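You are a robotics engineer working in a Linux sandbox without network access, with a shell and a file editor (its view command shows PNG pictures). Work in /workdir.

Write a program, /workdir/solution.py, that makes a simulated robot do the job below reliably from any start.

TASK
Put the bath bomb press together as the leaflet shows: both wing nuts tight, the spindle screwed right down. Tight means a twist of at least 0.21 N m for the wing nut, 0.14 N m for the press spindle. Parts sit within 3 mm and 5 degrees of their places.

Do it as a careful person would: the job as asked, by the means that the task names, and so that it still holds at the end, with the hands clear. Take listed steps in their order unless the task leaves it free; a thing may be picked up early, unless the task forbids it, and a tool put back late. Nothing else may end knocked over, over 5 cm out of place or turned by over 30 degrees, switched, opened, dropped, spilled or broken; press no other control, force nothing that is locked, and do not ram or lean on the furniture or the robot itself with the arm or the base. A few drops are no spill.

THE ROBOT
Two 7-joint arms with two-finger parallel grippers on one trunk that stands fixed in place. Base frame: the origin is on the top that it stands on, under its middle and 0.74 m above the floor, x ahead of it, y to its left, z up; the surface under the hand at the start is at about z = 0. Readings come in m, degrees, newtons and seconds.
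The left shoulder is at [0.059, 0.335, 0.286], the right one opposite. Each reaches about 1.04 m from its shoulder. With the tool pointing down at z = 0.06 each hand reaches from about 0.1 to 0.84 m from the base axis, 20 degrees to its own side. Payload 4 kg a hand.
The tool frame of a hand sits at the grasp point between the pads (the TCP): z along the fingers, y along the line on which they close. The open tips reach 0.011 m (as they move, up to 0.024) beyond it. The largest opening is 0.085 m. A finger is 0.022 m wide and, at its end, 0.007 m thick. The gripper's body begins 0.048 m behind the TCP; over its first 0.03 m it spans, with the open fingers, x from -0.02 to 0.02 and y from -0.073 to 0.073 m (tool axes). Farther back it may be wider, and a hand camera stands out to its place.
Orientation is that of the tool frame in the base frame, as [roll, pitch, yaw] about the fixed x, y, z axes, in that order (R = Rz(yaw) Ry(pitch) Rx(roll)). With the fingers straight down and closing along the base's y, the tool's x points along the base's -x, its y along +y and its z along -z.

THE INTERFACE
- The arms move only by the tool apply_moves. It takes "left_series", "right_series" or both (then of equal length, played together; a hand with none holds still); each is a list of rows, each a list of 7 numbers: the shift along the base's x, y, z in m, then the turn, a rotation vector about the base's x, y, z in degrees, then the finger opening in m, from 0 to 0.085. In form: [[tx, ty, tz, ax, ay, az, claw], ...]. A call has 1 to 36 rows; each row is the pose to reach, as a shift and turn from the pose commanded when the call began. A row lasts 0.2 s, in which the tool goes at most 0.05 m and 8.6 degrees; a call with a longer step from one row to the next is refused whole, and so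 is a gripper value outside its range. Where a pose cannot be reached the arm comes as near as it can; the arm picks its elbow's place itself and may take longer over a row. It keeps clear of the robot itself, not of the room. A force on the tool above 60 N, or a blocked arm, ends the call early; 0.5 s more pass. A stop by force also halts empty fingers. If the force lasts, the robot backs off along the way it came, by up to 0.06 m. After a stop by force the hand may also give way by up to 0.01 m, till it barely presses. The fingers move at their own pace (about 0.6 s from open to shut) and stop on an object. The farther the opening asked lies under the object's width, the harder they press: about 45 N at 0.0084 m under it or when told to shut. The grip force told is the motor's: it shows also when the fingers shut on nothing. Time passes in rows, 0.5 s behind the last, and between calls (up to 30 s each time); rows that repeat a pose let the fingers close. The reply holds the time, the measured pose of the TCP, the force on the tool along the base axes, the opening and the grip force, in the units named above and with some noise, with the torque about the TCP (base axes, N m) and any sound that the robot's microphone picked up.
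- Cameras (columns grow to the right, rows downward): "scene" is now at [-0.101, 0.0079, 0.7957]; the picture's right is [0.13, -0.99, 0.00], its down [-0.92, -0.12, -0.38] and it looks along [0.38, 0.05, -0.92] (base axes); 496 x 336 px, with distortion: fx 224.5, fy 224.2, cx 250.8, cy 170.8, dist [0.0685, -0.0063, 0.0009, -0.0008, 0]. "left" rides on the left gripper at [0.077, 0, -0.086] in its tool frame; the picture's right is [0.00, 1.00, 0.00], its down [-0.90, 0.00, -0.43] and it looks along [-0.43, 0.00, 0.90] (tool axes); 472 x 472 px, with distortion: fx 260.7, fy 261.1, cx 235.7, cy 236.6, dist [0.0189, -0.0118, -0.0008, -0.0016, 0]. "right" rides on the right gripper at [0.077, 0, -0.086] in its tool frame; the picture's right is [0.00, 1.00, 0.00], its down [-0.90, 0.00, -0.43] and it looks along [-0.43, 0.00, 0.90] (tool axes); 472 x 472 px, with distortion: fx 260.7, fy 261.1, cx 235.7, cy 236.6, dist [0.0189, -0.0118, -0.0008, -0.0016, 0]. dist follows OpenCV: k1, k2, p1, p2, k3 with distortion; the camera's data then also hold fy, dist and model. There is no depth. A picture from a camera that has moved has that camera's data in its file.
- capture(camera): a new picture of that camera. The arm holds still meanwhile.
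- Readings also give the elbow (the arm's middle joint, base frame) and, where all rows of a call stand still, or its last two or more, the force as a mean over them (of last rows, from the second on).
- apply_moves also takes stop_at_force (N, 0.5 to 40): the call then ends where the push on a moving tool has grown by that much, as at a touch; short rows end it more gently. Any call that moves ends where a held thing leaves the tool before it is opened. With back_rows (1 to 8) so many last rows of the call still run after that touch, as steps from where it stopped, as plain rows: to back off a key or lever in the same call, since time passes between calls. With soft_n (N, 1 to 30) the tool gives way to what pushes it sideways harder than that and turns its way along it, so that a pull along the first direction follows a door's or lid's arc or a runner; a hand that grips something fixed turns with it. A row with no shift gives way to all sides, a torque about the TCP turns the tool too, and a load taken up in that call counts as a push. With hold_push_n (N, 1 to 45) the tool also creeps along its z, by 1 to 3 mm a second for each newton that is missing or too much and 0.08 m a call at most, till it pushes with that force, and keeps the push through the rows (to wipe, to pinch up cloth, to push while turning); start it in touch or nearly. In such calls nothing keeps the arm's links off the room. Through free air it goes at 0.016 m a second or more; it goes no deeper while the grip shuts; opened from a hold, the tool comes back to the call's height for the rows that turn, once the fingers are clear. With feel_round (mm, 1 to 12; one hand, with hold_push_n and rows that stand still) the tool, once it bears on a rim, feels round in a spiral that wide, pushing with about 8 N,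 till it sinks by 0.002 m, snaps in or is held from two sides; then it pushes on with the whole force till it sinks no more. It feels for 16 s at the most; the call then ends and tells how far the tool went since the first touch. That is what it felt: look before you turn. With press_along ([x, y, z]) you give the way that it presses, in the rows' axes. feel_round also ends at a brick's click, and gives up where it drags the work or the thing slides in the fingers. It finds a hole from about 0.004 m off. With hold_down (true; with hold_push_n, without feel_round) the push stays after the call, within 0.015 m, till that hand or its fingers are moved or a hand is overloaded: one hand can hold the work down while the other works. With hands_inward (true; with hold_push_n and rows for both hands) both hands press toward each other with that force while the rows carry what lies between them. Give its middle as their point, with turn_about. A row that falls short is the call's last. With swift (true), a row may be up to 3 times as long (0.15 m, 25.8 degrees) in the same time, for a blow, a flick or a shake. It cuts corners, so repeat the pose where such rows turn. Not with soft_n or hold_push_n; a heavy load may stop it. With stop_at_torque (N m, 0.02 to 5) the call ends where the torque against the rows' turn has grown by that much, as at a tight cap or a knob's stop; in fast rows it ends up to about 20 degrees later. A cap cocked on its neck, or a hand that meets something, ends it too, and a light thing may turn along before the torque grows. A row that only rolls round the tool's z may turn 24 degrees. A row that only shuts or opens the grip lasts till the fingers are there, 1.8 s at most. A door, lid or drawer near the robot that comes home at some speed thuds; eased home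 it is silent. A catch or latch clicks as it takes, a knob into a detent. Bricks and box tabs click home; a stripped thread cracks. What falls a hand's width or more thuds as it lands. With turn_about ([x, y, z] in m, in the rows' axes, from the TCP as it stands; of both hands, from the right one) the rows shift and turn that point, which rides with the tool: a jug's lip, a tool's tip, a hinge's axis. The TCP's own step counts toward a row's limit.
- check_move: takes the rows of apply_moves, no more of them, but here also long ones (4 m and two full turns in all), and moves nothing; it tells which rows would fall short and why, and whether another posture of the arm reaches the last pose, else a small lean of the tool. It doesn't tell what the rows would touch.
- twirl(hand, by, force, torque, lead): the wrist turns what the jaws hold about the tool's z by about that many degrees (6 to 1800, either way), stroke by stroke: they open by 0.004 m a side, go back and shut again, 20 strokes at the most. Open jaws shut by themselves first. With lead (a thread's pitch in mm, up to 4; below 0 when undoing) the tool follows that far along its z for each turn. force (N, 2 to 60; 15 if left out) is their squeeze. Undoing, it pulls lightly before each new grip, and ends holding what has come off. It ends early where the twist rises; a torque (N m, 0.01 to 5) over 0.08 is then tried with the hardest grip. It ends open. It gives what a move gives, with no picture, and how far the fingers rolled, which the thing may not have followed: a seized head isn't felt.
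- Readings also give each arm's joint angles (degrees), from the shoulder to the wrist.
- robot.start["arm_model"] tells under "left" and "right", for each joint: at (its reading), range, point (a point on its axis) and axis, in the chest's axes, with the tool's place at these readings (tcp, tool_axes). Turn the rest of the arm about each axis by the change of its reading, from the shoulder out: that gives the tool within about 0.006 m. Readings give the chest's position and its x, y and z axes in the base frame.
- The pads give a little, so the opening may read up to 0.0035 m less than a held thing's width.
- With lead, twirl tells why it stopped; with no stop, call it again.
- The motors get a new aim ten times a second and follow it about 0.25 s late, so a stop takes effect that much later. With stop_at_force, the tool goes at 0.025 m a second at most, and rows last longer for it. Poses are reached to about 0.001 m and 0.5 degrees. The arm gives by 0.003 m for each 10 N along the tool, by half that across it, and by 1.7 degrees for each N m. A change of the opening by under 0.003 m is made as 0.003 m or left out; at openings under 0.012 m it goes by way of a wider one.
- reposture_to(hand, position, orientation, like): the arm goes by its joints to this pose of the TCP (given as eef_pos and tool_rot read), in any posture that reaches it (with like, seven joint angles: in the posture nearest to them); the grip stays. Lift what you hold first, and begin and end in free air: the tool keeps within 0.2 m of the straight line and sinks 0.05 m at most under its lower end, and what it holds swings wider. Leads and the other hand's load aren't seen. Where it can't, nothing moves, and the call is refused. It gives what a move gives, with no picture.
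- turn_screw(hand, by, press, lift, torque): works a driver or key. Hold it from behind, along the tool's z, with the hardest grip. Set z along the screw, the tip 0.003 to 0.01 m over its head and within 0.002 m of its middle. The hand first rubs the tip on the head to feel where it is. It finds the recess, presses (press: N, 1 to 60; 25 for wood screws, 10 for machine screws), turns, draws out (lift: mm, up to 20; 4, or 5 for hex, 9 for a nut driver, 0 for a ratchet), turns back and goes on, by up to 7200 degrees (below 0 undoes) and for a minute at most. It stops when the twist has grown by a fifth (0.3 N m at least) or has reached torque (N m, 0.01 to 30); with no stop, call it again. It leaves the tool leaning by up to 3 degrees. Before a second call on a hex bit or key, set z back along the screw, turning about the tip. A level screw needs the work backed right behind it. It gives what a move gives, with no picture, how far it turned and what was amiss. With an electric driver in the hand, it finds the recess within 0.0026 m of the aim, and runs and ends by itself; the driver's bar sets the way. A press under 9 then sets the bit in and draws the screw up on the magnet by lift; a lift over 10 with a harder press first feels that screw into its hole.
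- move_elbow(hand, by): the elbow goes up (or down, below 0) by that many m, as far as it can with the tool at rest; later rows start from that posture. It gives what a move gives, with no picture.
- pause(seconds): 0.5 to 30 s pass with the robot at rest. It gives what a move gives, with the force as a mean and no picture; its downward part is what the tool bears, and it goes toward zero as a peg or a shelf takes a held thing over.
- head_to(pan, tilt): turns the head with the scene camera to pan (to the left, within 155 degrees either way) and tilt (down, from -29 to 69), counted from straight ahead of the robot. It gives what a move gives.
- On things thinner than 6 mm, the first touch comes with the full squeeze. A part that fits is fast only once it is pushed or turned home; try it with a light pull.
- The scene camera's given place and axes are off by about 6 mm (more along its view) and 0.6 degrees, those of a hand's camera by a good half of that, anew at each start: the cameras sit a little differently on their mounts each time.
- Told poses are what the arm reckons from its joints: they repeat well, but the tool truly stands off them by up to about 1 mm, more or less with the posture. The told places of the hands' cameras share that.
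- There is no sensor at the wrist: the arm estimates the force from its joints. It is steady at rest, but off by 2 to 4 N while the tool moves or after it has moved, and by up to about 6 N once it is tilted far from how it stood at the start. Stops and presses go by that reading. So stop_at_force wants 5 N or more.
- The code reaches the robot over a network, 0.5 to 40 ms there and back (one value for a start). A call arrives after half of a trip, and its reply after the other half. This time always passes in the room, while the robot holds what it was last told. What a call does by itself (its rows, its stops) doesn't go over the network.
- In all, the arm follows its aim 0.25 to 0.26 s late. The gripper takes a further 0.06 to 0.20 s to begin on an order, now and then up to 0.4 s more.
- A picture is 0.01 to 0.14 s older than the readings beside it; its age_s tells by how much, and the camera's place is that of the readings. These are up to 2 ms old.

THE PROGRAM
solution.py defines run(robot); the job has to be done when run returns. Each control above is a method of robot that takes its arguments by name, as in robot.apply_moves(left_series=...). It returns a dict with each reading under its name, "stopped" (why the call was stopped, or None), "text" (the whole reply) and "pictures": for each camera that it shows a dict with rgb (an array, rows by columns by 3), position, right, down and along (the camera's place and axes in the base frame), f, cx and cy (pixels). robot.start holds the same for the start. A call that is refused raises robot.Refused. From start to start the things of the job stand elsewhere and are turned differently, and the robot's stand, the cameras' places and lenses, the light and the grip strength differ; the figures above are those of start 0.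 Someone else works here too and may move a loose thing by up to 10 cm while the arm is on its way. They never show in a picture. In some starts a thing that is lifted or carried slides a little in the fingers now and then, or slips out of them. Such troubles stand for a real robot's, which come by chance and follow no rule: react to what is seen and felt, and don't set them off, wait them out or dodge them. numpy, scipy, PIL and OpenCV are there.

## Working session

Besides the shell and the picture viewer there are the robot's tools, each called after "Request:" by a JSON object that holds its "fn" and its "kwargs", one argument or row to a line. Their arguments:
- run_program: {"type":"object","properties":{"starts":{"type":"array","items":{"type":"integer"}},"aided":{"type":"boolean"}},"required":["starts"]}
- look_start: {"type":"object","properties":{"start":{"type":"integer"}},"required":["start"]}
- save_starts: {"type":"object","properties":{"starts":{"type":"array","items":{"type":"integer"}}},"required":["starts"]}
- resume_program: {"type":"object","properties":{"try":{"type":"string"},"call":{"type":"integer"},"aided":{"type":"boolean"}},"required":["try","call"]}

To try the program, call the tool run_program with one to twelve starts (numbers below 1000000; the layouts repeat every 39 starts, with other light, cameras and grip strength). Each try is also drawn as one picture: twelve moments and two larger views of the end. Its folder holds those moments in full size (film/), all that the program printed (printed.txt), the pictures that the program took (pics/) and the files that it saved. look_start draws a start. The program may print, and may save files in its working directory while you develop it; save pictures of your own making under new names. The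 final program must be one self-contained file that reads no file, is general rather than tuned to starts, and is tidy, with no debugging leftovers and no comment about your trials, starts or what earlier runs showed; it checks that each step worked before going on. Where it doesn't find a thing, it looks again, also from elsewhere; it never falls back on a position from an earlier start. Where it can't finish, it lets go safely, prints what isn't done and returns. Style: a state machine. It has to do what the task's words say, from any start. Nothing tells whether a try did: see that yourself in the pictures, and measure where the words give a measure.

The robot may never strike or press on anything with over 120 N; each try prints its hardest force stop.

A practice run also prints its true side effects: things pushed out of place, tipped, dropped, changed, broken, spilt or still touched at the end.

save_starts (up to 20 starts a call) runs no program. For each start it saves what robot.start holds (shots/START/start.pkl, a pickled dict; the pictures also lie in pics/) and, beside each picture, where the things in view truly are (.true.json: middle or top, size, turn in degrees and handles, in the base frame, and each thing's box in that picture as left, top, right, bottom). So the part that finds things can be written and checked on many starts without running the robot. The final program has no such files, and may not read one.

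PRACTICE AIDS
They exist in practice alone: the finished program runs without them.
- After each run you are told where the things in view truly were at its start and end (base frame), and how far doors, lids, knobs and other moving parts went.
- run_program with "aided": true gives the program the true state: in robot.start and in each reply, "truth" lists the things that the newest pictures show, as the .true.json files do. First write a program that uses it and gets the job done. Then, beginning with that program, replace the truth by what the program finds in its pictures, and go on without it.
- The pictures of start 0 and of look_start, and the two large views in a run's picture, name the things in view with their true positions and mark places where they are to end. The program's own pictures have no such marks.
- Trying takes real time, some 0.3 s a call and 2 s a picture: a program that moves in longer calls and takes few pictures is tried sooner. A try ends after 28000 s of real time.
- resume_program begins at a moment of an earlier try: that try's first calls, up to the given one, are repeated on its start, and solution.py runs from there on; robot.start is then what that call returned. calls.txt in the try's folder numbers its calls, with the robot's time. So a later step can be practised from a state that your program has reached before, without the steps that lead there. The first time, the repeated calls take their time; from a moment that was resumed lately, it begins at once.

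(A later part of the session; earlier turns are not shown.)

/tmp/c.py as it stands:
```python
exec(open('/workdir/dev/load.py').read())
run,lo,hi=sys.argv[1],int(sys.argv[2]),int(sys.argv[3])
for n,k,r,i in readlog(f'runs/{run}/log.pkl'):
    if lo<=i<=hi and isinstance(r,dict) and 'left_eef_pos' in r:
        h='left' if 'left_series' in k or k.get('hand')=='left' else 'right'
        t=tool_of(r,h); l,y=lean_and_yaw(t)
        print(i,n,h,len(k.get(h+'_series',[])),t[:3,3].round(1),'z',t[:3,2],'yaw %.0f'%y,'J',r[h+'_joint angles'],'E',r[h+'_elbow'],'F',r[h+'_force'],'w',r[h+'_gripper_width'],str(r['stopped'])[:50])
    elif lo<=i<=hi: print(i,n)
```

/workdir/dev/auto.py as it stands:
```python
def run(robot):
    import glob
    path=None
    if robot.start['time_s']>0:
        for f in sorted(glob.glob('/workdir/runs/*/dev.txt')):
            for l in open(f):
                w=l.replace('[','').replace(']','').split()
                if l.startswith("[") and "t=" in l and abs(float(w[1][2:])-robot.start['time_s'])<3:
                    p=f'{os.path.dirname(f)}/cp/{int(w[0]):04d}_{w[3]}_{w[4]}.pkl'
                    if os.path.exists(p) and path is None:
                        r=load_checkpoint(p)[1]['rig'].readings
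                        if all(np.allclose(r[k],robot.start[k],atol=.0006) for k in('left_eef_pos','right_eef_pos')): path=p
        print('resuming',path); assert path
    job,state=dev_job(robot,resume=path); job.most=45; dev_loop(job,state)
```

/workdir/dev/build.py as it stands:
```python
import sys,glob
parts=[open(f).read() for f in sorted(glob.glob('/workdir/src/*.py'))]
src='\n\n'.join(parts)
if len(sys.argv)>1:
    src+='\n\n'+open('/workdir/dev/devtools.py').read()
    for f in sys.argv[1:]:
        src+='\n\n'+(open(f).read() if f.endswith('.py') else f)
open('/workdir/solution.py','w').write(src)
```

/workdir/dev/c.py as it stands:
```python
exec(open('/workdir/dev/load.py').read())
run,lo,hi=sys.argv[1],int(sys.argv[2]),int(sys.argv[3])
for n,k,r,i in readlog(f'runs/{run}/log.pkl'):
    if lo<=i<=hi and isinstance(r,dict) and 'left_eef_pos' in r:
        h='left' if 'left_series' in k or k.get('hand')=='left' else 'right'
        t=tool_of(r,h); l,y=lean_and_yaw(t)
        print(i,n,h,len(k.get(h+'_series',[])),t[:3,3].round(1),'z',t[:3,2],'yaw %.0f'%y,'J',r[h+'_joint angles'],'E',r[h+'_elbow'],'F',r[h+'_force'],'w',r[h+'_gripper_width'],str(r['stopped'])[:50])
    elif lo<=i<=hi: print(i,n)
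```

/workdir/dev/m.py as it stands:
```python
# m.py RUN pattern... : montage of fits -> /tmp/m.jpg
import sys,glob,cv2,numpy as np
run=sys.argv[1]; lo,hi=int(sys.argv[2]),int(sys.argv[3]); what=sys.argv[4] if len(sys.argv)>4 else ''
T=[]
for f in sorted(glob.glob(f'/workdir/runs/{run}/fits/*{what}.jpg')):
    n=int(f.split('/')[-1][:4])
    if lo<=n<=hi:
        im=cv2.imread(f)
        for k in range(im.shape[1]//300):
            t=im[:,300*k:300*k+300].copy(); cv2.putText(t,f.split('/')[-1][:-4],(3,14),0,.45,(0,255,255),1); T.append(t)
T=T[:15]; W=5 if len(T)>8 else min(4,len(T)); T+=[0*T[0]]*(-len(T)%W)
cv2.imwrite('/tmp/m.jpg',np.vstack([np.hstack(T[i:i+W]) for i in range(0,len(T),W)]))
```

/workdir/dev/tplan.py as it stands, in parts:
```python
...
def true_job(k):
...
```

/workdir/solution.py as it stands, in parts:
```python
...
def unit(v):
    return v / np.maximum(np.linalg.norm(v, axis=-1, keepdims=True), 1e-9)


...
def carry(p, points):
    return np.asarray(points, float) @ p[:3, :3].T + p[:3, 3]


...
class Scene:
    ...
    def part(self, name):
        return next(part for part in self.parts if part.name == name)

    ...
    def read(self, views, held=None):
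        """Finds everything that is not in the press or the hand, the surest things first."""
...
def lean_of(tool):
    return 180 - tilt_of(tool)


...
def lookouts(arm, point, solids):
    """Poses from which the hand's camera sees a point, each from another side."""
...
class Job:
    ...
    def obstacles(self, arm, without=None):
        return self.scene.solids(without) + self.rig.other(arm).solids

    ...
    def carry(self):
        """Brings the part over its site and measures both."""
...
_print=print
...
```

View /tmp/m.jpg

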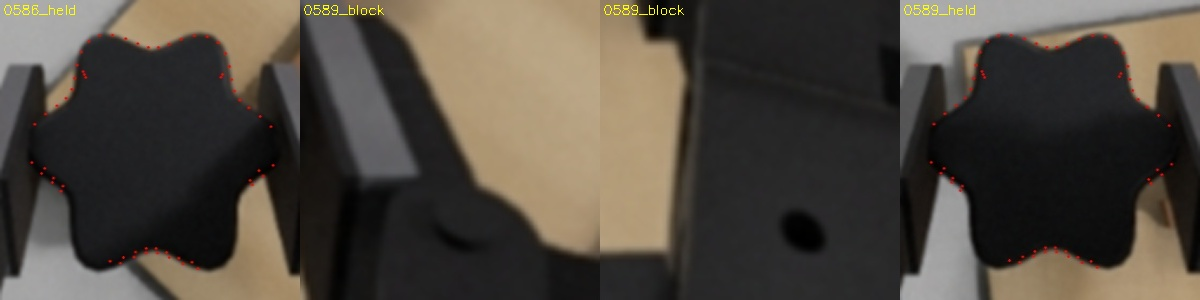

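```bash
cd /workdir && for d in runs/02[4-6]*; do grep -A2 -E "^ +block" $d/dev.txt | grep -vE "^\[|^--" | sed 's/turned.*//; s/^ *//' | tr '\n' ' ' | sed "s|^|${d#runs/} |" | cut -c1-200; echo; done | grep block; python3 dev/c.py 026_start19 403 432 | grep -v check_move | cut -c1-200 | sed 's/J \[.*E \[[^]]*\]//'
```

```text
024_start0 block 0.41 moved [ 0.07  0.82 -1.41]  inserted -0.27 [ 0.07 -0.26] [-4.6 -0.7  9.2] 
024_start13 block 0.43 moved [-0.18  0.15 -2.06]  inserted 34.16 [ 0.74 -0.04] [1.3 0.2 0.2] 
024_start5 block 0.34 moved [ 0.3   0.6  -0.41]  inserted -0.61 [-0.46  0.7 ] [-1.3  1.6  6.2] 
025_start10 block 0.70 moved [-0.36  0.79 -0.  ]  inserted -1.96 [-0.26  0.06] [-1.   0.3  2.7] 
025_start16 block 0.00 moved [0. 0. 0.]  inserted -2.21 [ 0.02 -1.12] [0.5 1.2 0.7] 
025_start18 block 0.43 moved [ 1.17 -0.58 -0.03]  inserted -1.37 [-0.12 -0.34] [-1.1  1.5  2.3] 
025_start2 block 0.00 moved [0. 0. 0.]  inserted -2.51 [ 0.31 -0.4 ] [-0.3  0.7  2. ] 
025_start3 block 0.58 moved [-0.05 -1.38 -0.04]  inserted -2.19 [0.17 0.06] [-1.7  2.1 -1.1] 
026_start19 block 0.87 moved [-0.61  1.37  0.02]  inserted -1.73 [ 0.27 -0.45] [ 2.4 -0.9 -0.4] 
026_start22 block 0.44 moved [-0.14  0.67 -1.37]  inserted 0.18 [-0.35  0.47] [-1.2  2.4  6.8] 
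026_start26 block 0.52 moved [-0.52 -1.93 -2.68]  inserted -0.22 [0.44 0.44] [-1.5  1.9  3.9] 
026_start33 block 0.38 moved [-0.28  0.23 -1.08]  inserted -0.18 [0.28 0.  ] [ 1.3 -4.1  4.9] 
026_start4 block 0.00 moved [0. 0. 0.]  inserted -1.7 [-0.39 -0.71] [-1.1 -1.5  2.2] 
026_start7 block 0.49 moved [0.68 0.24 0.1 ]  inserted -2.16 [-0.07  0.06] [-0.2  0.7  0.1] 
403 apply_moves left 3 [ 278.1 -301.7   58.6] z [-0.  0. -1.] yaw -77  F [0.5, -0.3, -3.1] w 0.03 None
405 apply_moves left 16 [309.1 -25.8 222. ] z [ 0.  0. -1.] yaw 25  F [-0.3, -0.1, -1.3] w 0.03 None
406 capture
408 apply_moves left 9 [310.4 -26.3 203.5] z [ 0.01 -0.01 -1.  ] yaw -40  F [1.7, -0.2, -1.7] w 0.03 None
409 capture
410 apply_moves left 2 [310.3 -26.8 192.4] z [ 0.   -0.01 -1.  ] yaw -40  F [0.9, 0.2, -0.8] w 0.03 None
411 apply_moves left 1 [310.3 -26.7 192. ] z [ 0.   -0.01 -1.  ] yaw -40  F [1.0, 0.6, -0.7] w 0.03 None
412 apply_moves left 1 [310.1 -25.6 192.1] z [ 0.01 -0.   -1.  ] yaw -40  F [1.3, -0.4, -0.8] w 0.03 None
413 apply_moves left 1 [310.6 -26.8 191.8] z [ 0.01 -0.   -1.  ] yaw -40  F [1.0, 0.0, -1.6] w 0.03 None
414 apply_moves left 1 [310.3 -25.8 192.1] z [ 0.   -0.01 -1.  ] yaw -40  F [0.5, 0.1, -0.5] w 0.03 None
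415 apply_moves left 13 [310.1 -26.6 167.4] z [ 0.01  0.   -1.  ] yaw -40  F [0.6, 0.8, -1.6] w 0.03 stopped in row 13 (left hand
416 apply_moves left 2 [309.6 -26.2 166.7] z [ 0.01 -0.   -1.  ] yaw -41  F [1.0, 2.1, 8.5] w 0.03 None
417 apply_moves left 3 [309.5 -26.2 166.7] z [ 0.01 -0.   -1.  ] yaw -41  F [2.5, -0.6, 1.2] w 0.03 stopped in row 3 (left hand)
418 apply_moves left 2 [310.6 -26.8 166.5] z [-0. -0. -1.] yaw -40  F [-1.7, 1.1, 6.3] w 0.03 None
419 apply_moves left 3 [310.8 -26.8 166.5] z [ 0. -0. -1.] yaw -40  F [-1.8, -0.7, -1.1] w 0.03 stopped in row 3 (left hand): th
420 apply_moves left 7 [311.4 -26.4 203. ] z [ 0. -0. -1.] yaw -40  F [-0.6, 1.4, -2.4] w 0.03 None
422 apply_moves left 9 [310.6 -25.7 223.3] z [ 0.    0.01 -1.  ] yaw 25  F [1.3, 0.4, -2.2] w 0.03 None
423 capture
425 apply_moves left 9 [309.4 -25.8 206.3] z [ 0.01 -0.01 -1.  ] yaw -40  F [0.7, -0.2, -1.7] w 0.03 None
426 capture
427 apply_moves left 2 [310.6 -26.4 195.4] z [ 0.01 -0.01 -1.  ] yaw -40  F [0.2, -1.1, -0.6] w 0.03 None
428 apply_moves left 1 [310.4 -26.3 195.4] z [ 0.01 -0.01 -1.  ] yaw -41  F [-0.4, -1.0, -1.4] w 0.03 None
429 apply_moves left 1 [309.1 -25.4 194.8] z [ 0.01 -0.01 -1.  ] yaw -40  F [2.2, -0.1, -2.1] w 0.03 None
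430 apply_moves left 1 [310.3 -26.1 195.5] z [ 0.02 -0.01 -1.  ] yaw -40  F [2.5, 0.6, -3.0] w 0.03 None
431 apply_moves left 13 [309.8 -25.9 166.8] z [ 0.01 -0.01 -1.  ] yaw -41  F [0.3, 0.0, -1.0] w 0.03 stopped in row 13 (left hand
432 apply_moves left 1 [309.8 -25.9 166.9] z [ 0.01 -0.02 -1.  ] yaw -41  F [0.4, -0.4, 1.3] w 0.0408 None
```

```bash
cd /workdir && python3 dev/tplan.py 8 && python3 - <<'EOF'
exec(open('/workdir/dev/tplan.py').read().split("if __name__")[0])
job=true_job(8); sp=job.scene.part('spring')
for arm in job.rig.arms:
    for t in itertools.islice(lookouts(arm,sp,job.obstacles(arm,sp)),2): _print(arm.side,round(lean_of(t)),np.degrees(np.arccos(unit(carry(t,arm.mount[:3,3])-sp.middle)[2])).round())
EOF
python3 dev/build.py dev/auto.py && python3 -c "import ast;ast.parse(open('solution.py').read())"
```

```text
8:  lowe:l12/w48/12>12tab plat:l12/w40/8>8 wing:r6/w9/0>3tab H(sl4/40 gap99/6 c-16 z0) spin:r32/w20/0>0tab spin:r25/w48/30>60bar 6s
left 20 44.0
left 20 44.0
right 20 44.0
right 20 4.0
```

Request:
{"fn": "run_program", "kwargs": {
  "starts": [77,45,47,48,50,51,53,54],
  "aided": true
}}

```text
start 77: the program ran to its end; ended at 1317 s after 757 calls; force stops 0; side effects: none; picture: runs/027_start77/film.png
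truly, at the start (base frame, m): press base middle [0.245, 0.07, 0.085], turned -95.0 degrees; riser ring middle [0.25, 0.266, 0.015], turned -100.0 degrees; lower die middle [0.265, 0.443, 0.027], turned 46.0 degrees; mould sleeve middle [0.369, 0.246, 0.039], turned -63.0 degrees; upper die middle [0.299, 0.346, 0.032], turned 169.0 degrees; press platen middle [0.169, -0.205, 0.024], turned -83.0 degrees; cross bar middle [0.233, -0.198, 0.029], turned -83.0 degrees; return spring middle [0.356, 0.329, 0.059], turned -100.0 degrees; return spring middle [0.369, 0.403, 0.059], turned -100.0 degrees; press spindle middle [0.425, -0.264, 0.021], turned 75.0 degrees; wing nut middle [0.259, -0.104, 0.015], turned 89.0 degrees; wing nut middle [0.312, -0.219, 0.015], turned 159.0 degrees; leaflet middle [0.575, 0.102, 0.133], turned -80.0 degrees; bar and nut board middle [0.228, -0.198, 0.021], turned -83.0 degrees; die and spring board middle [0.312, 0.336, 0.018], turned -100.0 degrees
truly, at the end (base frame, m): press base middle [0.244, 0.07, 0.085], turned -95.0 degrees; riser ring middle [0.244, 0.07, 0.023], turned -158.0 degrees; mould sleeve middle [0.244, 0.069, 0.061], turned -90.0 degrees; upper die middle [0.245, 0.069, 0.092], turned 121.0 degrees; press platen middle [0.245, 0.07, 0.122], turned -95.0 degrees; cross bar middle [0.245, 0.07, 0.151], turned -95.0 degrees; return spring middle [0.238, 0.0, 0.067], turned -99.0 degrees; return spring middle [0.25, 0.139, 0.067], turned -110.0 degrees; press spindle middle [0.245, 0.07, 0.165], turned 86.0 degrees; wing nut middle [0.238, 0.0, 0.166], turned -178.0 degrees; wing nut middle [0.25, 0.14, 0.166], turned -174.0 degrees; die and spring board middle [0.312, 0.336, 0.018], turned -100.0 degrees

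start 45: the program ran to its end; ended at 1438 s after 831 calls; force stops 0; side effects: none; picture: runs/027_start45/film.png
truly, at the start (base frame, m): press base middle [0.259, 0.078, 0.085], turned 91.0 degrees; riser ring middle [0.252, 0.277, 0.015], turned -27.0 degrees; lower die middle [0.305, 0.466, 0.024], turned 78.0 degrees; mould sleeve middle [0.45, 0.296, 0.035], turned 176.0 degrees; upper die middle [0.327, 0.36, 0.032], turned 1.0 degrees; press platen middle [0.198, -0.166, 0.024], turned -86.0 degrees; cross bar middle [0.262, -0.162, 0.029], turned -86.0 degrees; return spring middle [0.38, 0.341, 0.059], turned -85.0 degrees; return spring middle [0.374, 0.416, 0.059], turned -85.0 degrees; press spindle middle [0.338, -0.282, 0.028], turned -124.0 degrees; wing nut middle [0.324, -0.056, 0.015], turned -66.0 degrees; wing nut middle [0.359, -0.133, 0.007], turned 49.0 degrees; leaflet middle [0.546, -0.054, 0.133], turned -94.0 degrees; bar and nut board middle [0.257, -0.162, 0.021], turned -86.0 degrees; die and spring board middle [0.335, 0.338, 0.018], turned -85.0 degrees
truly, at the end (base frame, m): press base middle [0.259, 0.078, 0.085], turned 91.0 degrees; riser ring middle [0.259, 0.079, 0.023], turned 3.0 degrees; mould sleeve middle [0.259, 0.078, 0.061], turned -158.0 degrees; upper die middle [0.259, 0.078, 0.092], turned 35.0 degrees; press platen middle [0.259, 0.078, 0.122], turned -89.0 degrees; cross bar middle [0.26, 0.078, 0.151], turned -89.0 degrees; return spring middle [0.259, 0.148, 0.067], turned -73.0 degrees; return spring middle [0.259, 0.008, 0.067], turned -72.0 degrees; press spindle middle [0.26, 0.078, 0.165], turned 120.0 degrees; wing nut middle [0.258, 0.148, 0.166], turned -31.0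 degrees; wing nut middle [0.26, 0.008, 0.166], turned -30.0 degrees; die and spring board middle [0.335, 0.338, 0.018], turned -85.0 degrees

start 47: the program ran to its end; ended at 1262 s after 720 calls; force stops 0; side effects: none; picture: runs/027_start47/film.png
truly, at the start (base frame, m): press base middle [0.198, 0.03, 0.085], turned 154.0 degrees; riser ring middle [0.266, 0.228, 0.015], turned -74.0 degrees; lower die middle [0.253, 0.401, 0.027], turned 90.0 degrees; mould sleeve middle [0.374, 0.247, 0.039], turned -9.0 degrees; upper die middle [0.276, 0.324, 0.032], turned -101.0 degrees; press platen middle [0.181, -0.267, 0.024], turned -92.0 degrees; cross bar middle [0.246, -0.269, 0.029], turned -92.0 degrees; return spring middle [0.367, 0.306, 0.059], turned -101.0 degrees; return spring middle [0.381, 0.38, 0.059], turned -101.0 degrees; press spindle middle [0.411, -0.263, 0.021], turned 62.0 degrees; wing nut middle [0.37, -0.19, 0.007], turned 164.0 degrees; wing nut middle [0.305, -0.252, 0.017], turned -92.0 degrees; leaflet middle [0.578, 0.027, 0.133], turned -89.0 degrees; die and spring board middle [0.323, 0.315, 0.018], turned -101.0 degrees; bar and nut board middle [0.241, -0.269, 0.021], turned -92.0 degrees
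truly, at the end (base frame, m): press base middle [0.198, 0.03, 0.085], turned 154.0 degrees; riser ring middle [0.198, 0.03, 0.023], turned -10.0 degrees; mould sleeve middle [0.199, 0.03, 0.061], turned -62.0 degrees; upper die middle [0.2, 0.03, 0.092], turned -111.0 degrees; press platen middle [0.199, 0.03, 0.122], turned 154.0 degrees; cross bar middle [0.198, 0.03, 0.151], turned -26.0 degrees; return spring middle [0.135, 0.061, 0.067], turned -137.0 degrees; return spring middle [0.261, 0.0, 0.067], turned -142.0 degrees; press spindle middle [0.198, 0.03, 0.165], turned -41.0 degrees; wing nut middle [0.135, 0.061, 0.166], turned 176.0 degrees; wing nut middle [0.261, 0.0, 0.166], turned -25.0 degrees; die and spring board middle [0.323, 0.315, 0.018], turned -101.0 degrees; bar and nut board middle [0.24, -0.268, 0.021], turned -92.0 degrees

start 48: the program ran to its end; ended at 1483 s after 839 calls; force stops 0; side effects: none; picture: runs/027_start48/film.png
truly, at the start (base frame, m): press base middle [0.254, 0.015, 0.085], turned -86.0 degrees; riser ring middle [0.219, 0.165, 0.015], turned -104.0 degrees; lower die middle [0.205, 0.399, 0.024], turned -35.0 degrees; mould sleeve middle [0.276, 0.274, 0.039], turned -111.0 degrees; upper die middle [0.287, 0.403, 0.029], turned 70.0 degrees; press platen middle [0.203, -0.255, 0.024], turned -96.0 degrees; cross bar middle [0.268, -0.263, 0.029], turned -96.0 degrees; return spring middle [0.331, 0.259, 0.059], turned -100.0 degrees; return spring middle [0.344, 0.333, 0.059], turned -100.0 degrees; press spindle middle [0.417, -0.291, 0.021], turned -164.0 degrees; wing nut middle [0.347, -0.175, 0.015], turned 90.0 degrees; wing nut middle [0.328, -0.286, 0.015], turned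 177.0 degrees; leaflet middle [0.575, 0.12, 0.133], turned -92.0 degrees; bar and nut board middle [0.263, -0.262, 0.021], turned -96.0 degrees; die and spring board middle [0.286, 0.267, 0.018], turned -100.0 degrees
truly, at the end (base frame, m): press base middle [0.254, 0.015, 0.085], turned -86.0 degrees; riser ring middle [0.254, 0.015, 0.023], turned -132.0 degrees; mould sleeve middle [0.254, 0.015, 0.061], turned -149.0 degrees; upper die middle [0.254, 0.015, 0.092], turned 84.0 degrees; press platen middle [0.254, 0.015, 0.122], turned -86.0 degrees; cross bar middle [0.254, 0.015, 0.151], turned -86.0 degrees; return spring middle [0.258, -0.055, 0.067], turned -108.0 degrees; return spring middle [0.249, 0.084, 0.067], turned -112.0 degrees; press spindle middle [0.254, 0.015, 0.165], turned -101.0 degrees; wing nut middle [0.259, -0.055, 0.166], turned -40.0 degrees; wing nut middle [0.249, 0.085, 0.166], turned -18.0 degrees; bar and nut board middle [0.263, -0.262, 0.021], turned -96.0 degrees; die and spring board middle [0.286, 0.267, 0.018], turned -100.0 degrees

start 50: the program ran to its end; ended at 1328 s after 755 calls; force stops 0; side effects: none; picture: runs/027_start50/film.png
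truly, at the start (base frame, m): press base middle [0.2, 0.091, 0.085], turned -168.0 degrees; riser ring middle [0.381, 0.495, 0.012], turned -174.0 degrees; lower die middle [0.227, 0.256, 0.027], turned 95.0 degrees; mould sleeve middle [0.277, 0.333, 0.039], turned 176.0 degrees; upper die middle [0.191, 0.354, 0.029], turned -178.0 degrees; press platen middle [0.228, -0.12, 0.024], turned -90.0 degrees; cross bar middle [0.293, -0.12, 0.029], turned -90.0 degrees; return spring middle [0.337, 0.361, 0.059], turned -90.0 degrees; return spring middle [0.337, 0.436, 0.059], turned -90.0 degrees; press spindle middle [0.399, -0.254, 0.021], turned -19.0 degrees; wing nut middle [0.366, 0.011, 0.01], turned 142.0 degrees; wing nut middle [0.374, -0.122, 0.014], turned -73.0 degrees; leaflet middle [0.564, 0.137, 0.133], turned -93.0 degrees; die and spring board middle [0.292, 0.361, 0.018], turned -90.0 degrees; bar and nut board middle [0.288, -0.12, 0.021], turned -90.0 degrees
truly, at the end (base frame, m): press base middle [0.2, 0.091, 0.085], turned -168.0 degrees; riser ring middle [0.2, 0.091, 0.023], turned -145.0 degrees; mould sleeve middle [0.2, 0.091, 0.061], turned 154.0 degrees; upper die middle [0.2, 0.091, 0.092], turned 75.0 degrees; press platen middle [0.201, 0.091, 0.122], turned -168.0 degrees; cross bar middle [0.201, 0.091, 0.151], turned -168.0 degrees; return spring middle [0.268, 0.105, 0.067], turned -94.0 degrees; return spring middle [0.131, 0.077, 0.067], turned -59.0 degrees; press spindle middle [0.201, 0.091, 0.165], turned -108.0 degrees; wing nut middle [0.132, 0.077, 0.166], turned 111.0 degrees; wing nut middle [0.269, 0.106, 0.166], turned -176.0 degrees; die and spring board middle [0.292, 0.361, 0.018], turned -90.0 degrees

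start 51: the program ran to its end; ended at 1590 s after 922 calls; force stops 0; side effects: none; picture: runs/027_start51/film.png
truly, at the start (base frame, m): press base middle [0.257, 0.179, 0.085], turned -159.0 degrees; riser ring middle [0.195, 0.344, 0.015], turned -100.0 degrees; lower die middle [0.239, 0.535, 0.027], turned -21.0 degrees; mould sleeve middle [0.286, 0.327, 0.039], turned -100.0 degrees; upper die middle [0.241, 0.445, 0.032], turned 77.0 degrees; press platen middle [0.116, -0.103, 0.024], turned -87.0 degrees; cross bar middle [0.181, -0.099, 0.029], turned -87.0 degrees; return spring middle [0.301, 0.406, 0.059], turned -100.0 degrees; return spring middle [0.314, 0.48, 0.059], turned -100.0 degrees; press spindle middle [0.341, -0.105, 0.021], turned 102.0 degrees; wing nut middle [0.205, 0.02, 0.015], turned 122.0 degrees; wing nut middle [0.267, -0.015, 0.007], turned -49.0 degrees; leaflet middle [0.494, 0.214, 0.133], turned -93.0 degrees; bar and nut board middle [0.176, -0.099, 0.021], turned -87.0 degrees; die and spring board middle [0.256, 0.414, 0.018], turned -100.0 degrees
truly, at the end (base frame, m): press base middle [0.257, 0.179, 0.085], turned -159.0 degrees; riser ring middle [0.257, 0.179, 0.023], turned -113.0 degrees; mould sleeve middle [0.257, 0.18, 0.061], turned -63.0 degrees; upper die middle [0.258, 0.18, 0.092], turned 73.0 degrees; press platen middle [0.257, 0.178, 0.122], turned -159.0 degrees; cross bar middle [0.257, 0.178, 0.151], turned -159.0 degrees; return spring middle [0.191, 0.154, 0.067], turned -96.0 degrees; return spring middle [0.323, 0.204, 0.067], turned -98.0 degrees; press spindle middle [0.257, 0.178, 0.165], turned -129.0 degrees; wing nut middle [0.322, 0.204, 0.166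], turned 41.0 degrees; wing nut middle [0.192, 0.154, 0.166], turned -90.0 degrees; die and spring board middle [0.256, 0.414, 0.018], turned -100.0 degrees

start 53: the program ran to its end; ended at 1232 s after 711 calls; force stops 0; side effects: none; picture: runs/027_start53/film.png
truly, at the start (base frame, m): press base middle [0.213, 0.13, 0.085], turned 31.0 degrees; riser ring middle [0.215, 0.295, 0.015], turned -141.0 degrees; lower die middle [0.383, 0.411, 0.024], turned 164.0 degrees; mould sleeve middle [0.222, 0.419, 0.039], turned -150.0 degrees; upper die middle [0.279, 0.516, 0.028], turned -7.0 degrees; press platen middle [0.148, -0.145, 0.024], turned -77.0 degrees; cross bar middle [0.211, -0.13, 0.029], turned -77.0 degrees; return spring middle [0.326, 0.38, 0.059], turned -88.0 degrees; return spring middle [0.323, 0.455, 0.059], turned -88.0 degrees; press spindle middle [0.324, -0.186, 0.021], turned -178.0 degrees; wing nut middle [0.25, -0.01, 0.015], turned 63.0 degrees; wing nut middle [0.247, -0.069, 0.015], turned 124.0 degrees; leaflet middle [0.552, 0.107, 0.133], turned -84.0 degrees; bar and nut board middle [0.206, -0.131, 0.021], turned -77.0 degrees; die and spring board middle [0.281, 0.378, 0.018], turned -88.0 degrees
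truly, at the end (base frame, m): press base middle [0.214, 0.13, 0.085], turned 31.0 degrees; riser ring middle [0.214, 0.129, 0.023], turned -157.0 degrees; mould sleeve middle [0.213, 0.129, 0.061], turned 177.0 degrees; upper die middle [0.214, 0.13, 0.092], turned -77.0 degrees; press platen middle [0.215, 0.129, 0.122], turned -149.0 degrees; cross bar middle [0.214, 0.13, 0.151], turned -149.0 degrees; return spring middle [0.154, 0.093, 0.067], turned -153.0 degrees; return spring middle [0.274, 0.165, 0.067], turned -91.0 degrees; press spindle middle [0.214, 0.13, 0.165], turned 31.0 degrees; wing nut middle [0.154, 0.093, 0.166], turned -34.0 degrees; wing nut middle [0.274, 0.166, 0.166], turned -42.0 degrees; die and spring board middle [0.281, 0.378, 0.018], turned -88.0 degrees

start 54: the program ran to its end; ended at 1249 s after 694 calls; force stops 0; side effects: none; picture: runs/027_start54/film.png
truly, at the start (base frame, m): press base middle [0.27, 0.02, 0.085], turned -84.0 degrees; riser ring middle [0.261, 0.205, 0.015], turned -93.0 degrees; lower die middle [0.296, 0.419, 0.024], turned -7.0 degrees; mould sleeve middle [0.347, 0.175, 0.039], turned 156.0 degrees; upper die middle [0.228, 0.293, 0.032], turned 110.0 degrees; press platen middle [0.202, -0.224, 0.024], turned -88.0 degrees; cross bar middle [0.267, -0.221, 0.029], turned -88.0 degrees; return spring middle [0.358, 0.281, 0.059], turned -93.0 degrees; return spring middle [0.361, 0.356, 0.059], turned -93.0 degrees; press spindle middle [0.341, -0.345, 0.028], turned 138.0 degrees; wing nut middle [0.392, -0.106, 0.007], turned 29.0 degrees; wing nut middle [0.324, -0.199, 0.017], turned -88.0 degrees; leaflet middle [0.564, 0.104, 0.133], turned -96.0 degrees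; bar and nut board middle [0.262, -0.222, 0.021], turned -88.0 degrees; die and spring board middle [0.313, 0.283, 0.018], turned -93.0 degrees
truly, at the end (base frame, m): press base middle [0.27, 0.02, 0.085], turned -84.0 degrees; riser ring middle [0.27, 0.02, 0.023], turned -65.0 degrees; mould sleeve middle [0.27, 0.021, 0.061], turned 151.0 degrees; upper die middle [0.27, 0.021, 0.092], turned 102.0 degrees; press platen middle [0.271, 0.021, 0.122], turned -84.0 degrees; cross bar middle [0.271, 0.021, 0.151], turned -84.0 degrees; return spring middle [0.263, 0.091, 0.067], turned -88.0 degrees; return spring middle [0.277, -0.049, 0.067], turned -39.0 degrees; press spindle middle [0.271, 0.021, 0.165], turned -129.0 degrees; wing nut middle [0.263, 0.09, 0.166], turned 153.0 degrees; wing nut middle [0.278, -0.049, 0.166], turned -106.0 degrees; die and spring board middle [0.313, 0.283, 0.018], turned -93.0 degrees
```

```bash
cd /workdir && python3 dev/ev.py 027_ | cut -c1-900
```

```text
== 027_start45 [829 t=1433 cpu=183] 11 finish spindle states [17, 16, 9, 9, 9, 9, 9, 9, 16, 18, 21, 2]
   49:0car SLIP; 49:0car!the right arm did not arrive; 54:0sur; 141:1car SLIP; 141:1car!the left arm did not arrive; 145:1sur; 300:4ins felt; 332:5ins felt; 424:8han; 544:9nud; 570:9han; 677:DETOUR; 732:10ins felt
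   8scr:14 180/-0.0/T0.07 56/-0.2/T0.34 14/-0.2/T0.48 | 9scr:15 49/-0.1/T0.19 11/-0.2/T0.37 11/-0.2/T0.54 | 10scr:13 180/0.4/T0.07 179/-0.5/T0.11 1/-0.5/T0.81
== 027_start47 [718 t=1257 cpu=98] 11 finish spindle states [10, 15, 9, 9, 9, 9, 9, 9, 9, 16, 21, 2]
   146:2ins felt; 249:5ins felt; 435:9han; 557:DETOUR
   8scr:15 180/-0.0/T-0.13 42/-0.1/T0.12 27/-0.2/T0.51 | 9scr:17 31/-0.1/T0.11 25/-0.2/T0.35 24/-0.2/T0.59 | 10scr:18 71/0.4/T0.08 179/-0.5/T0.12 1/-0.5/T0.91
== 027_start48 [837 t=1478 cpu=179] 11 finish spindle states [16, 16, 9, 9, 9, 9, 9, 9, 22, 16, 15, 2]
   46:0gra SLIP; 46:0gra!the riser ring is not in the fingers; 53:0sur; 127:1loc seen0.31; 323:5ins felt; 413:8gra SLIP; 413:8gra!the wing nut is not in the fingers; 420:8sur; 475:8han; 600:9han; 729:10car block0.00
   8scr:14 180/-0.0/T-0.01 57/-0.2/T0.27 12/-0.2/T0.43 | 9scr:14 180/-0.0/T0.04 53/-0.1/T0.31 7/-0.2/T0.42 | 10scr:14 6/0.3/T0.02 169/-0.5/T0.15 5/-0.5/T0.64
== 027_start50 [753 t=1322 cpu=134] 11 finish spindle states [10, 9, 9, 13, 9, 9, 9, 9, 18, 16, 15, 2]
   129:2ins felt; 141:3loc!the right arm did not arrive; 142:3sur; 477:DETOUR; 504:9han; 635:10car block0.00; 651:DETOUR
   8scr:15 51/-0.1/T0.29 10/-0.2/T0.31 15/-0.2/T0.48 | 9scr:15 58/-0.2/T0.14 8/-0.2/T0.36 13/-0.2/T0.49 | 10scr:16 110/-0.2/T0.02 70/-0.5/T0.27 1/-0.5/T0.98
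== 027_start51 [920 t=1586 cpu=204] 11 finish spindle states [10, 16, 9, 10, 9, 9, 9, 9, 16, 35, 21, 2]
   82:1car SLIP; 82:1car!the left arm did not arrive; 86:1sur; 198:3loc seen0.20; 198:3loc seen0.28; 305:5ins felt; 396:8han; 515:9nud; 515:9nud!there is no way to take the wing nut; 516:9sur; 562:9nud; 562:9nud!there is no way to take the wing nut; 563:9sur; 604:9nud; 628:9han; 652:9han; 662:9car held0.30; 767:DETOUR; 816:10ins felt
   8scr:14 180/-0.0/T0.14 60/-0.2/T0.25 17/-0.2/T0.62 | 9scr:15 52/-0.1/T0.21 20/-0.2/T0.33 8/-0.2/T0.63 | 10scr:15 17/-0.5/T0.22 3/-0.5/T0.23 2/-0.5/T0.57
== 027_start53 [709 t=1226 cpu=99] 11 finish spindle states [10, 9, 9, 9, 9, 9, 9, 9, 16, 16, 21, 2]
   221:5ins felt; 322:8han; 448:9han
   8scr:15 46/-0.1/T0.17 19/-0.2/T0.33 10/-0.2/T0.5 | 9scr:15 44/-0.1/T0.19 15/-0.2/T0.26 10/-0.2/T0.47 | 10scr:14 81/0.4/T0.02 180/-0.5/T0.22 1/-0.5/T0.78
== 027_start54 [692 t=1244 cpu=94] 11 finish spindle states [10, 9, 9, 9, 9, 9, 9, 9, 9, 16, 21, 2]
   410:9han; 573:10ins felt; 604:10ins felt; 604:10ins felt
   8scr:15 19/-0.0/T-0.03 51/-0.1/T0.22 27/-0.2/T0.56 | 9scr:16 52/-0.1/T0.3 9/-0.2/T0.3 11/-0.2/T0.4 | 10scr:18 89/-0.4/T0.08 20/-0.5/T0.3 0/-0.5/T0.78
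== 027_start77 [755 t=1312 cpu=117] 11 finish spindle states [10, 9, 9, 9, 9, 9, 9, 9, 23, 18, 22, 2]
   220:5ins felt; 315:8han; 337:8han; 459:9nud; 486:9han; 592:DETOUR
   8scr:15 43/-0.1/T0.18 21/-0.2/T0.37 17/-0.2/T0.51 | 9scr:16 10/-0.2/T0.28 10/-0.2/T0.35 10/-0.2/T0.5 | 10scr:14 24/0.4/T0.02 178/-0.5/T0.28 2/-0.5/T0.8
```

```bash
cd /workdir && python3 dev/show.py 027_start51 9 9 | cut -c1-700; python3 dev/show.py 027_start50 3 3 | cut -c1-500 | head -4; python3 dev/show.py 027_start77 8 8 | cut -c1-600;  python3 dev/c.py 027_start50 139 144 | cut -c1-230; python3 dev/m.py 027_start51 505 665
```

```text
== 027_start51

9 LOC wing nut [507 t822] seen 0.36 e[-3.1 -2.9 -11.1] t112.2/100 |nudg515 SETBACK there is no way to take the wing nut |reco515
9 SUR wing nut [516 t841]
9 LOC wing nut [556 t884] seen 0.37 e[-2.0 -2.9 -9.3] t104.9/100 |nudg562 SETBACK there is no way to take the wing nut |reco562
9 SUR wing nut [563 t908]
9 LOC wing nut [597 t945] seen 0.42 e[-2.6 -3.7 -9.1] t111.5/100 |nudg604
9 LOC wing nut [614 t986] seen 0.59 e[-0.0 0.2 -0.0] t90.0/90 plan left cost 11.0 w 9 lean 3 yaw -64 to table False |appr620 seen 0.68 e[-0.1 0.9 -0.0] t90.0/90 |gras623 gripped 9.1 28.9 |hand628 held 0.61 e[-0.8 0.3 -0.1] t89.9/88 |carr629 held 0.59 e[-0.9 1.1 -0.4] t87.0/86 |inse632 inserted 0.0 [0.6 -0.4] [0.9 -0.2 0.9] |rele634
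9 LOC wing nut [636 t1008] seen 0.51 e[0.2 0.4 -0.0] t90.0/90 plan right cost 6.0 w 9 lean 16 yaw -60 to table False |appr642 seen 0.59 e[1.1 -0.1 -0.0] t90.0/90 |gras647 gripped 9.1 28.5 |hand652 held 0.59 e[-1.1 2.9 -5.3] t90.3/91 held 0.49 e[-2.4 5.4 -1.2] t39.6/40 taken 4.1 [-0.1 -2.2 0.4] [-1.3 -1.1 2.7] |carr662 held 0.30 e[-4.1 -1.5 1.8] t0.1/5 |inse667 inserted -0.0 [-0.3 -0.4] [1.2 -1.7 0.5] |rele669
9 LOC wing nut [671 t1066] seen 0.56 e[-0.2 -0.2 -0.0] t0.0/0 plan left cost 3.5 w 14 lean 0 yaw -120 to base True |appr677 seen 0.58 e[-0.2 -0.6 -0.0] t0.0/0 |gras681 gripped 13.9 28.8 |carr686 held 0.53 held 0.49 base 0.72 |inse692 inserted 0.7 [0.1 -0.3] [-0.8 0.2 1.5] |scre698 180@5.5 180@5.0 180@4.5 180@4.0 180@3.5 180@3.0 180@2.5 180@2.0 180@1.5 180@1.0 181@0.5(0.17) 180@-0.0(-0.18) TQ 52@-0.1(0.21) TQ 20@-0.2(0.33) TQ 8@-0.2(0.63) |veri759 base 0.75 seen 0.46 e[-0.2 0.0 -1.2] t0.3/0 |adva767
== 027_start50

3 LOC upper die [141 t212] SETBACK the right arm did not arrive |reco141
3 SUR upper die [142 t216]
== 027_start77

8 LOC wing nut [299 t409] seen 0.46 e[-0.0 0.1 0.9] t90.0/90 plan right cost 12.2 w 9 lean 1 yaw -89 to table False |appr307 seen 0.67 e[-0.0 -0.4 0.9] t90.0/90 |gras310 gripped 9.2 20.9 |hand315 held 0.59 e[-0.3 -0.5 0.1] t89.8/89 |carr316 held 0.59 e[0. -0.3 0.8] t86.9/87 |inse319 inserted -0.0 [0.3 0.2] [-1.2 0.6 -1.5] |rele321
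8 LOC wing nut [323 t441] seen 0.55 e[-0.5 0.2 -0.0] t90.0/90 plan right cost 3.1 w 9 lean 15 yaw -29 to table False |appr329 seen 0.66 e[-0.0 -0.3 -0.0] t90.0/90 |gras332 gripped 9.2 21.2 |hand337 held 0.68 e[0.2 -0.4 1.1] t90.0/89 held 0.54 e[0.3 -1.0 0.6] t39.6/38 taken 3.6 [0.4 0.6 0.0] [2.3 -0.2 -2.2] |carr348 held 0.97 |inse354 inserted -0.3 [0.0 0.0] [3.4 0.3 -0.5] |rele356
8 LOC wing nut [358 t487] seen 0.62 e[0.0 1.5 -0.0] t0.0/0 plan left cost 2.7 w 14 lean 0 yaw 60 to base True |appr365 seen 0.72 e[0.4 2.0 -0.0] t0.0/0 |gras368 gripped 14.0 19.5 |carr373 held 0.49 held 0.53 base 0.67 |inse379 inserted 1.5 [-0.1 0.2] [1.6 0.2 0.4] |scre381 180@5.5 180@5.0 180@4.5 180@4.0(0.10) 180@3.5 180@3.0 180@2.5 180@2.0 180@1.5 180@1.0 180@0.5 180@-0.0 TQ 43@-0.1(0.18) TQ 21@-0.2(0.37) TQ 17@-0.2(0.51) |veri443 base 0.78 seen 0.50 e[0.6 0.6 -1.4] t0.3/0 |adva451
139 check_move
140 apply_moves right 13 [198.8  92.  146. ] z [-0. -0. -1.] yaw 60 J [77.7, 28.6, 8.8, 101.0, -5.4, 50.9, -6.9] E [0.1078, -0.133, 0.6551] F [0.1, 0.1, -0.1] w 0.066 None
141 capture
142 apply_moves right 4 [199.6  91.2 176.3] z [-0.  0. -1.] yaw 60 J [77.7, 26.0, 8.8, 98.7, -4.6, 55.6, -7.4] E [0.105, -0.1502, 0.6638] F [0.0, 0.4, -1.9] w 0.066 None
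143 apply_moves left 1 [300.  539.8 329.9] z [ 0. -0. -1.] yaw 50 J [-26.4, 1.1, 15.5, 101.3, -0.4, 77.6, -8.0] E [0.0661, 0.339, 0.7058] F [-1.4, -0.4, -3.0] w 0.0688 None
144 check_move
```

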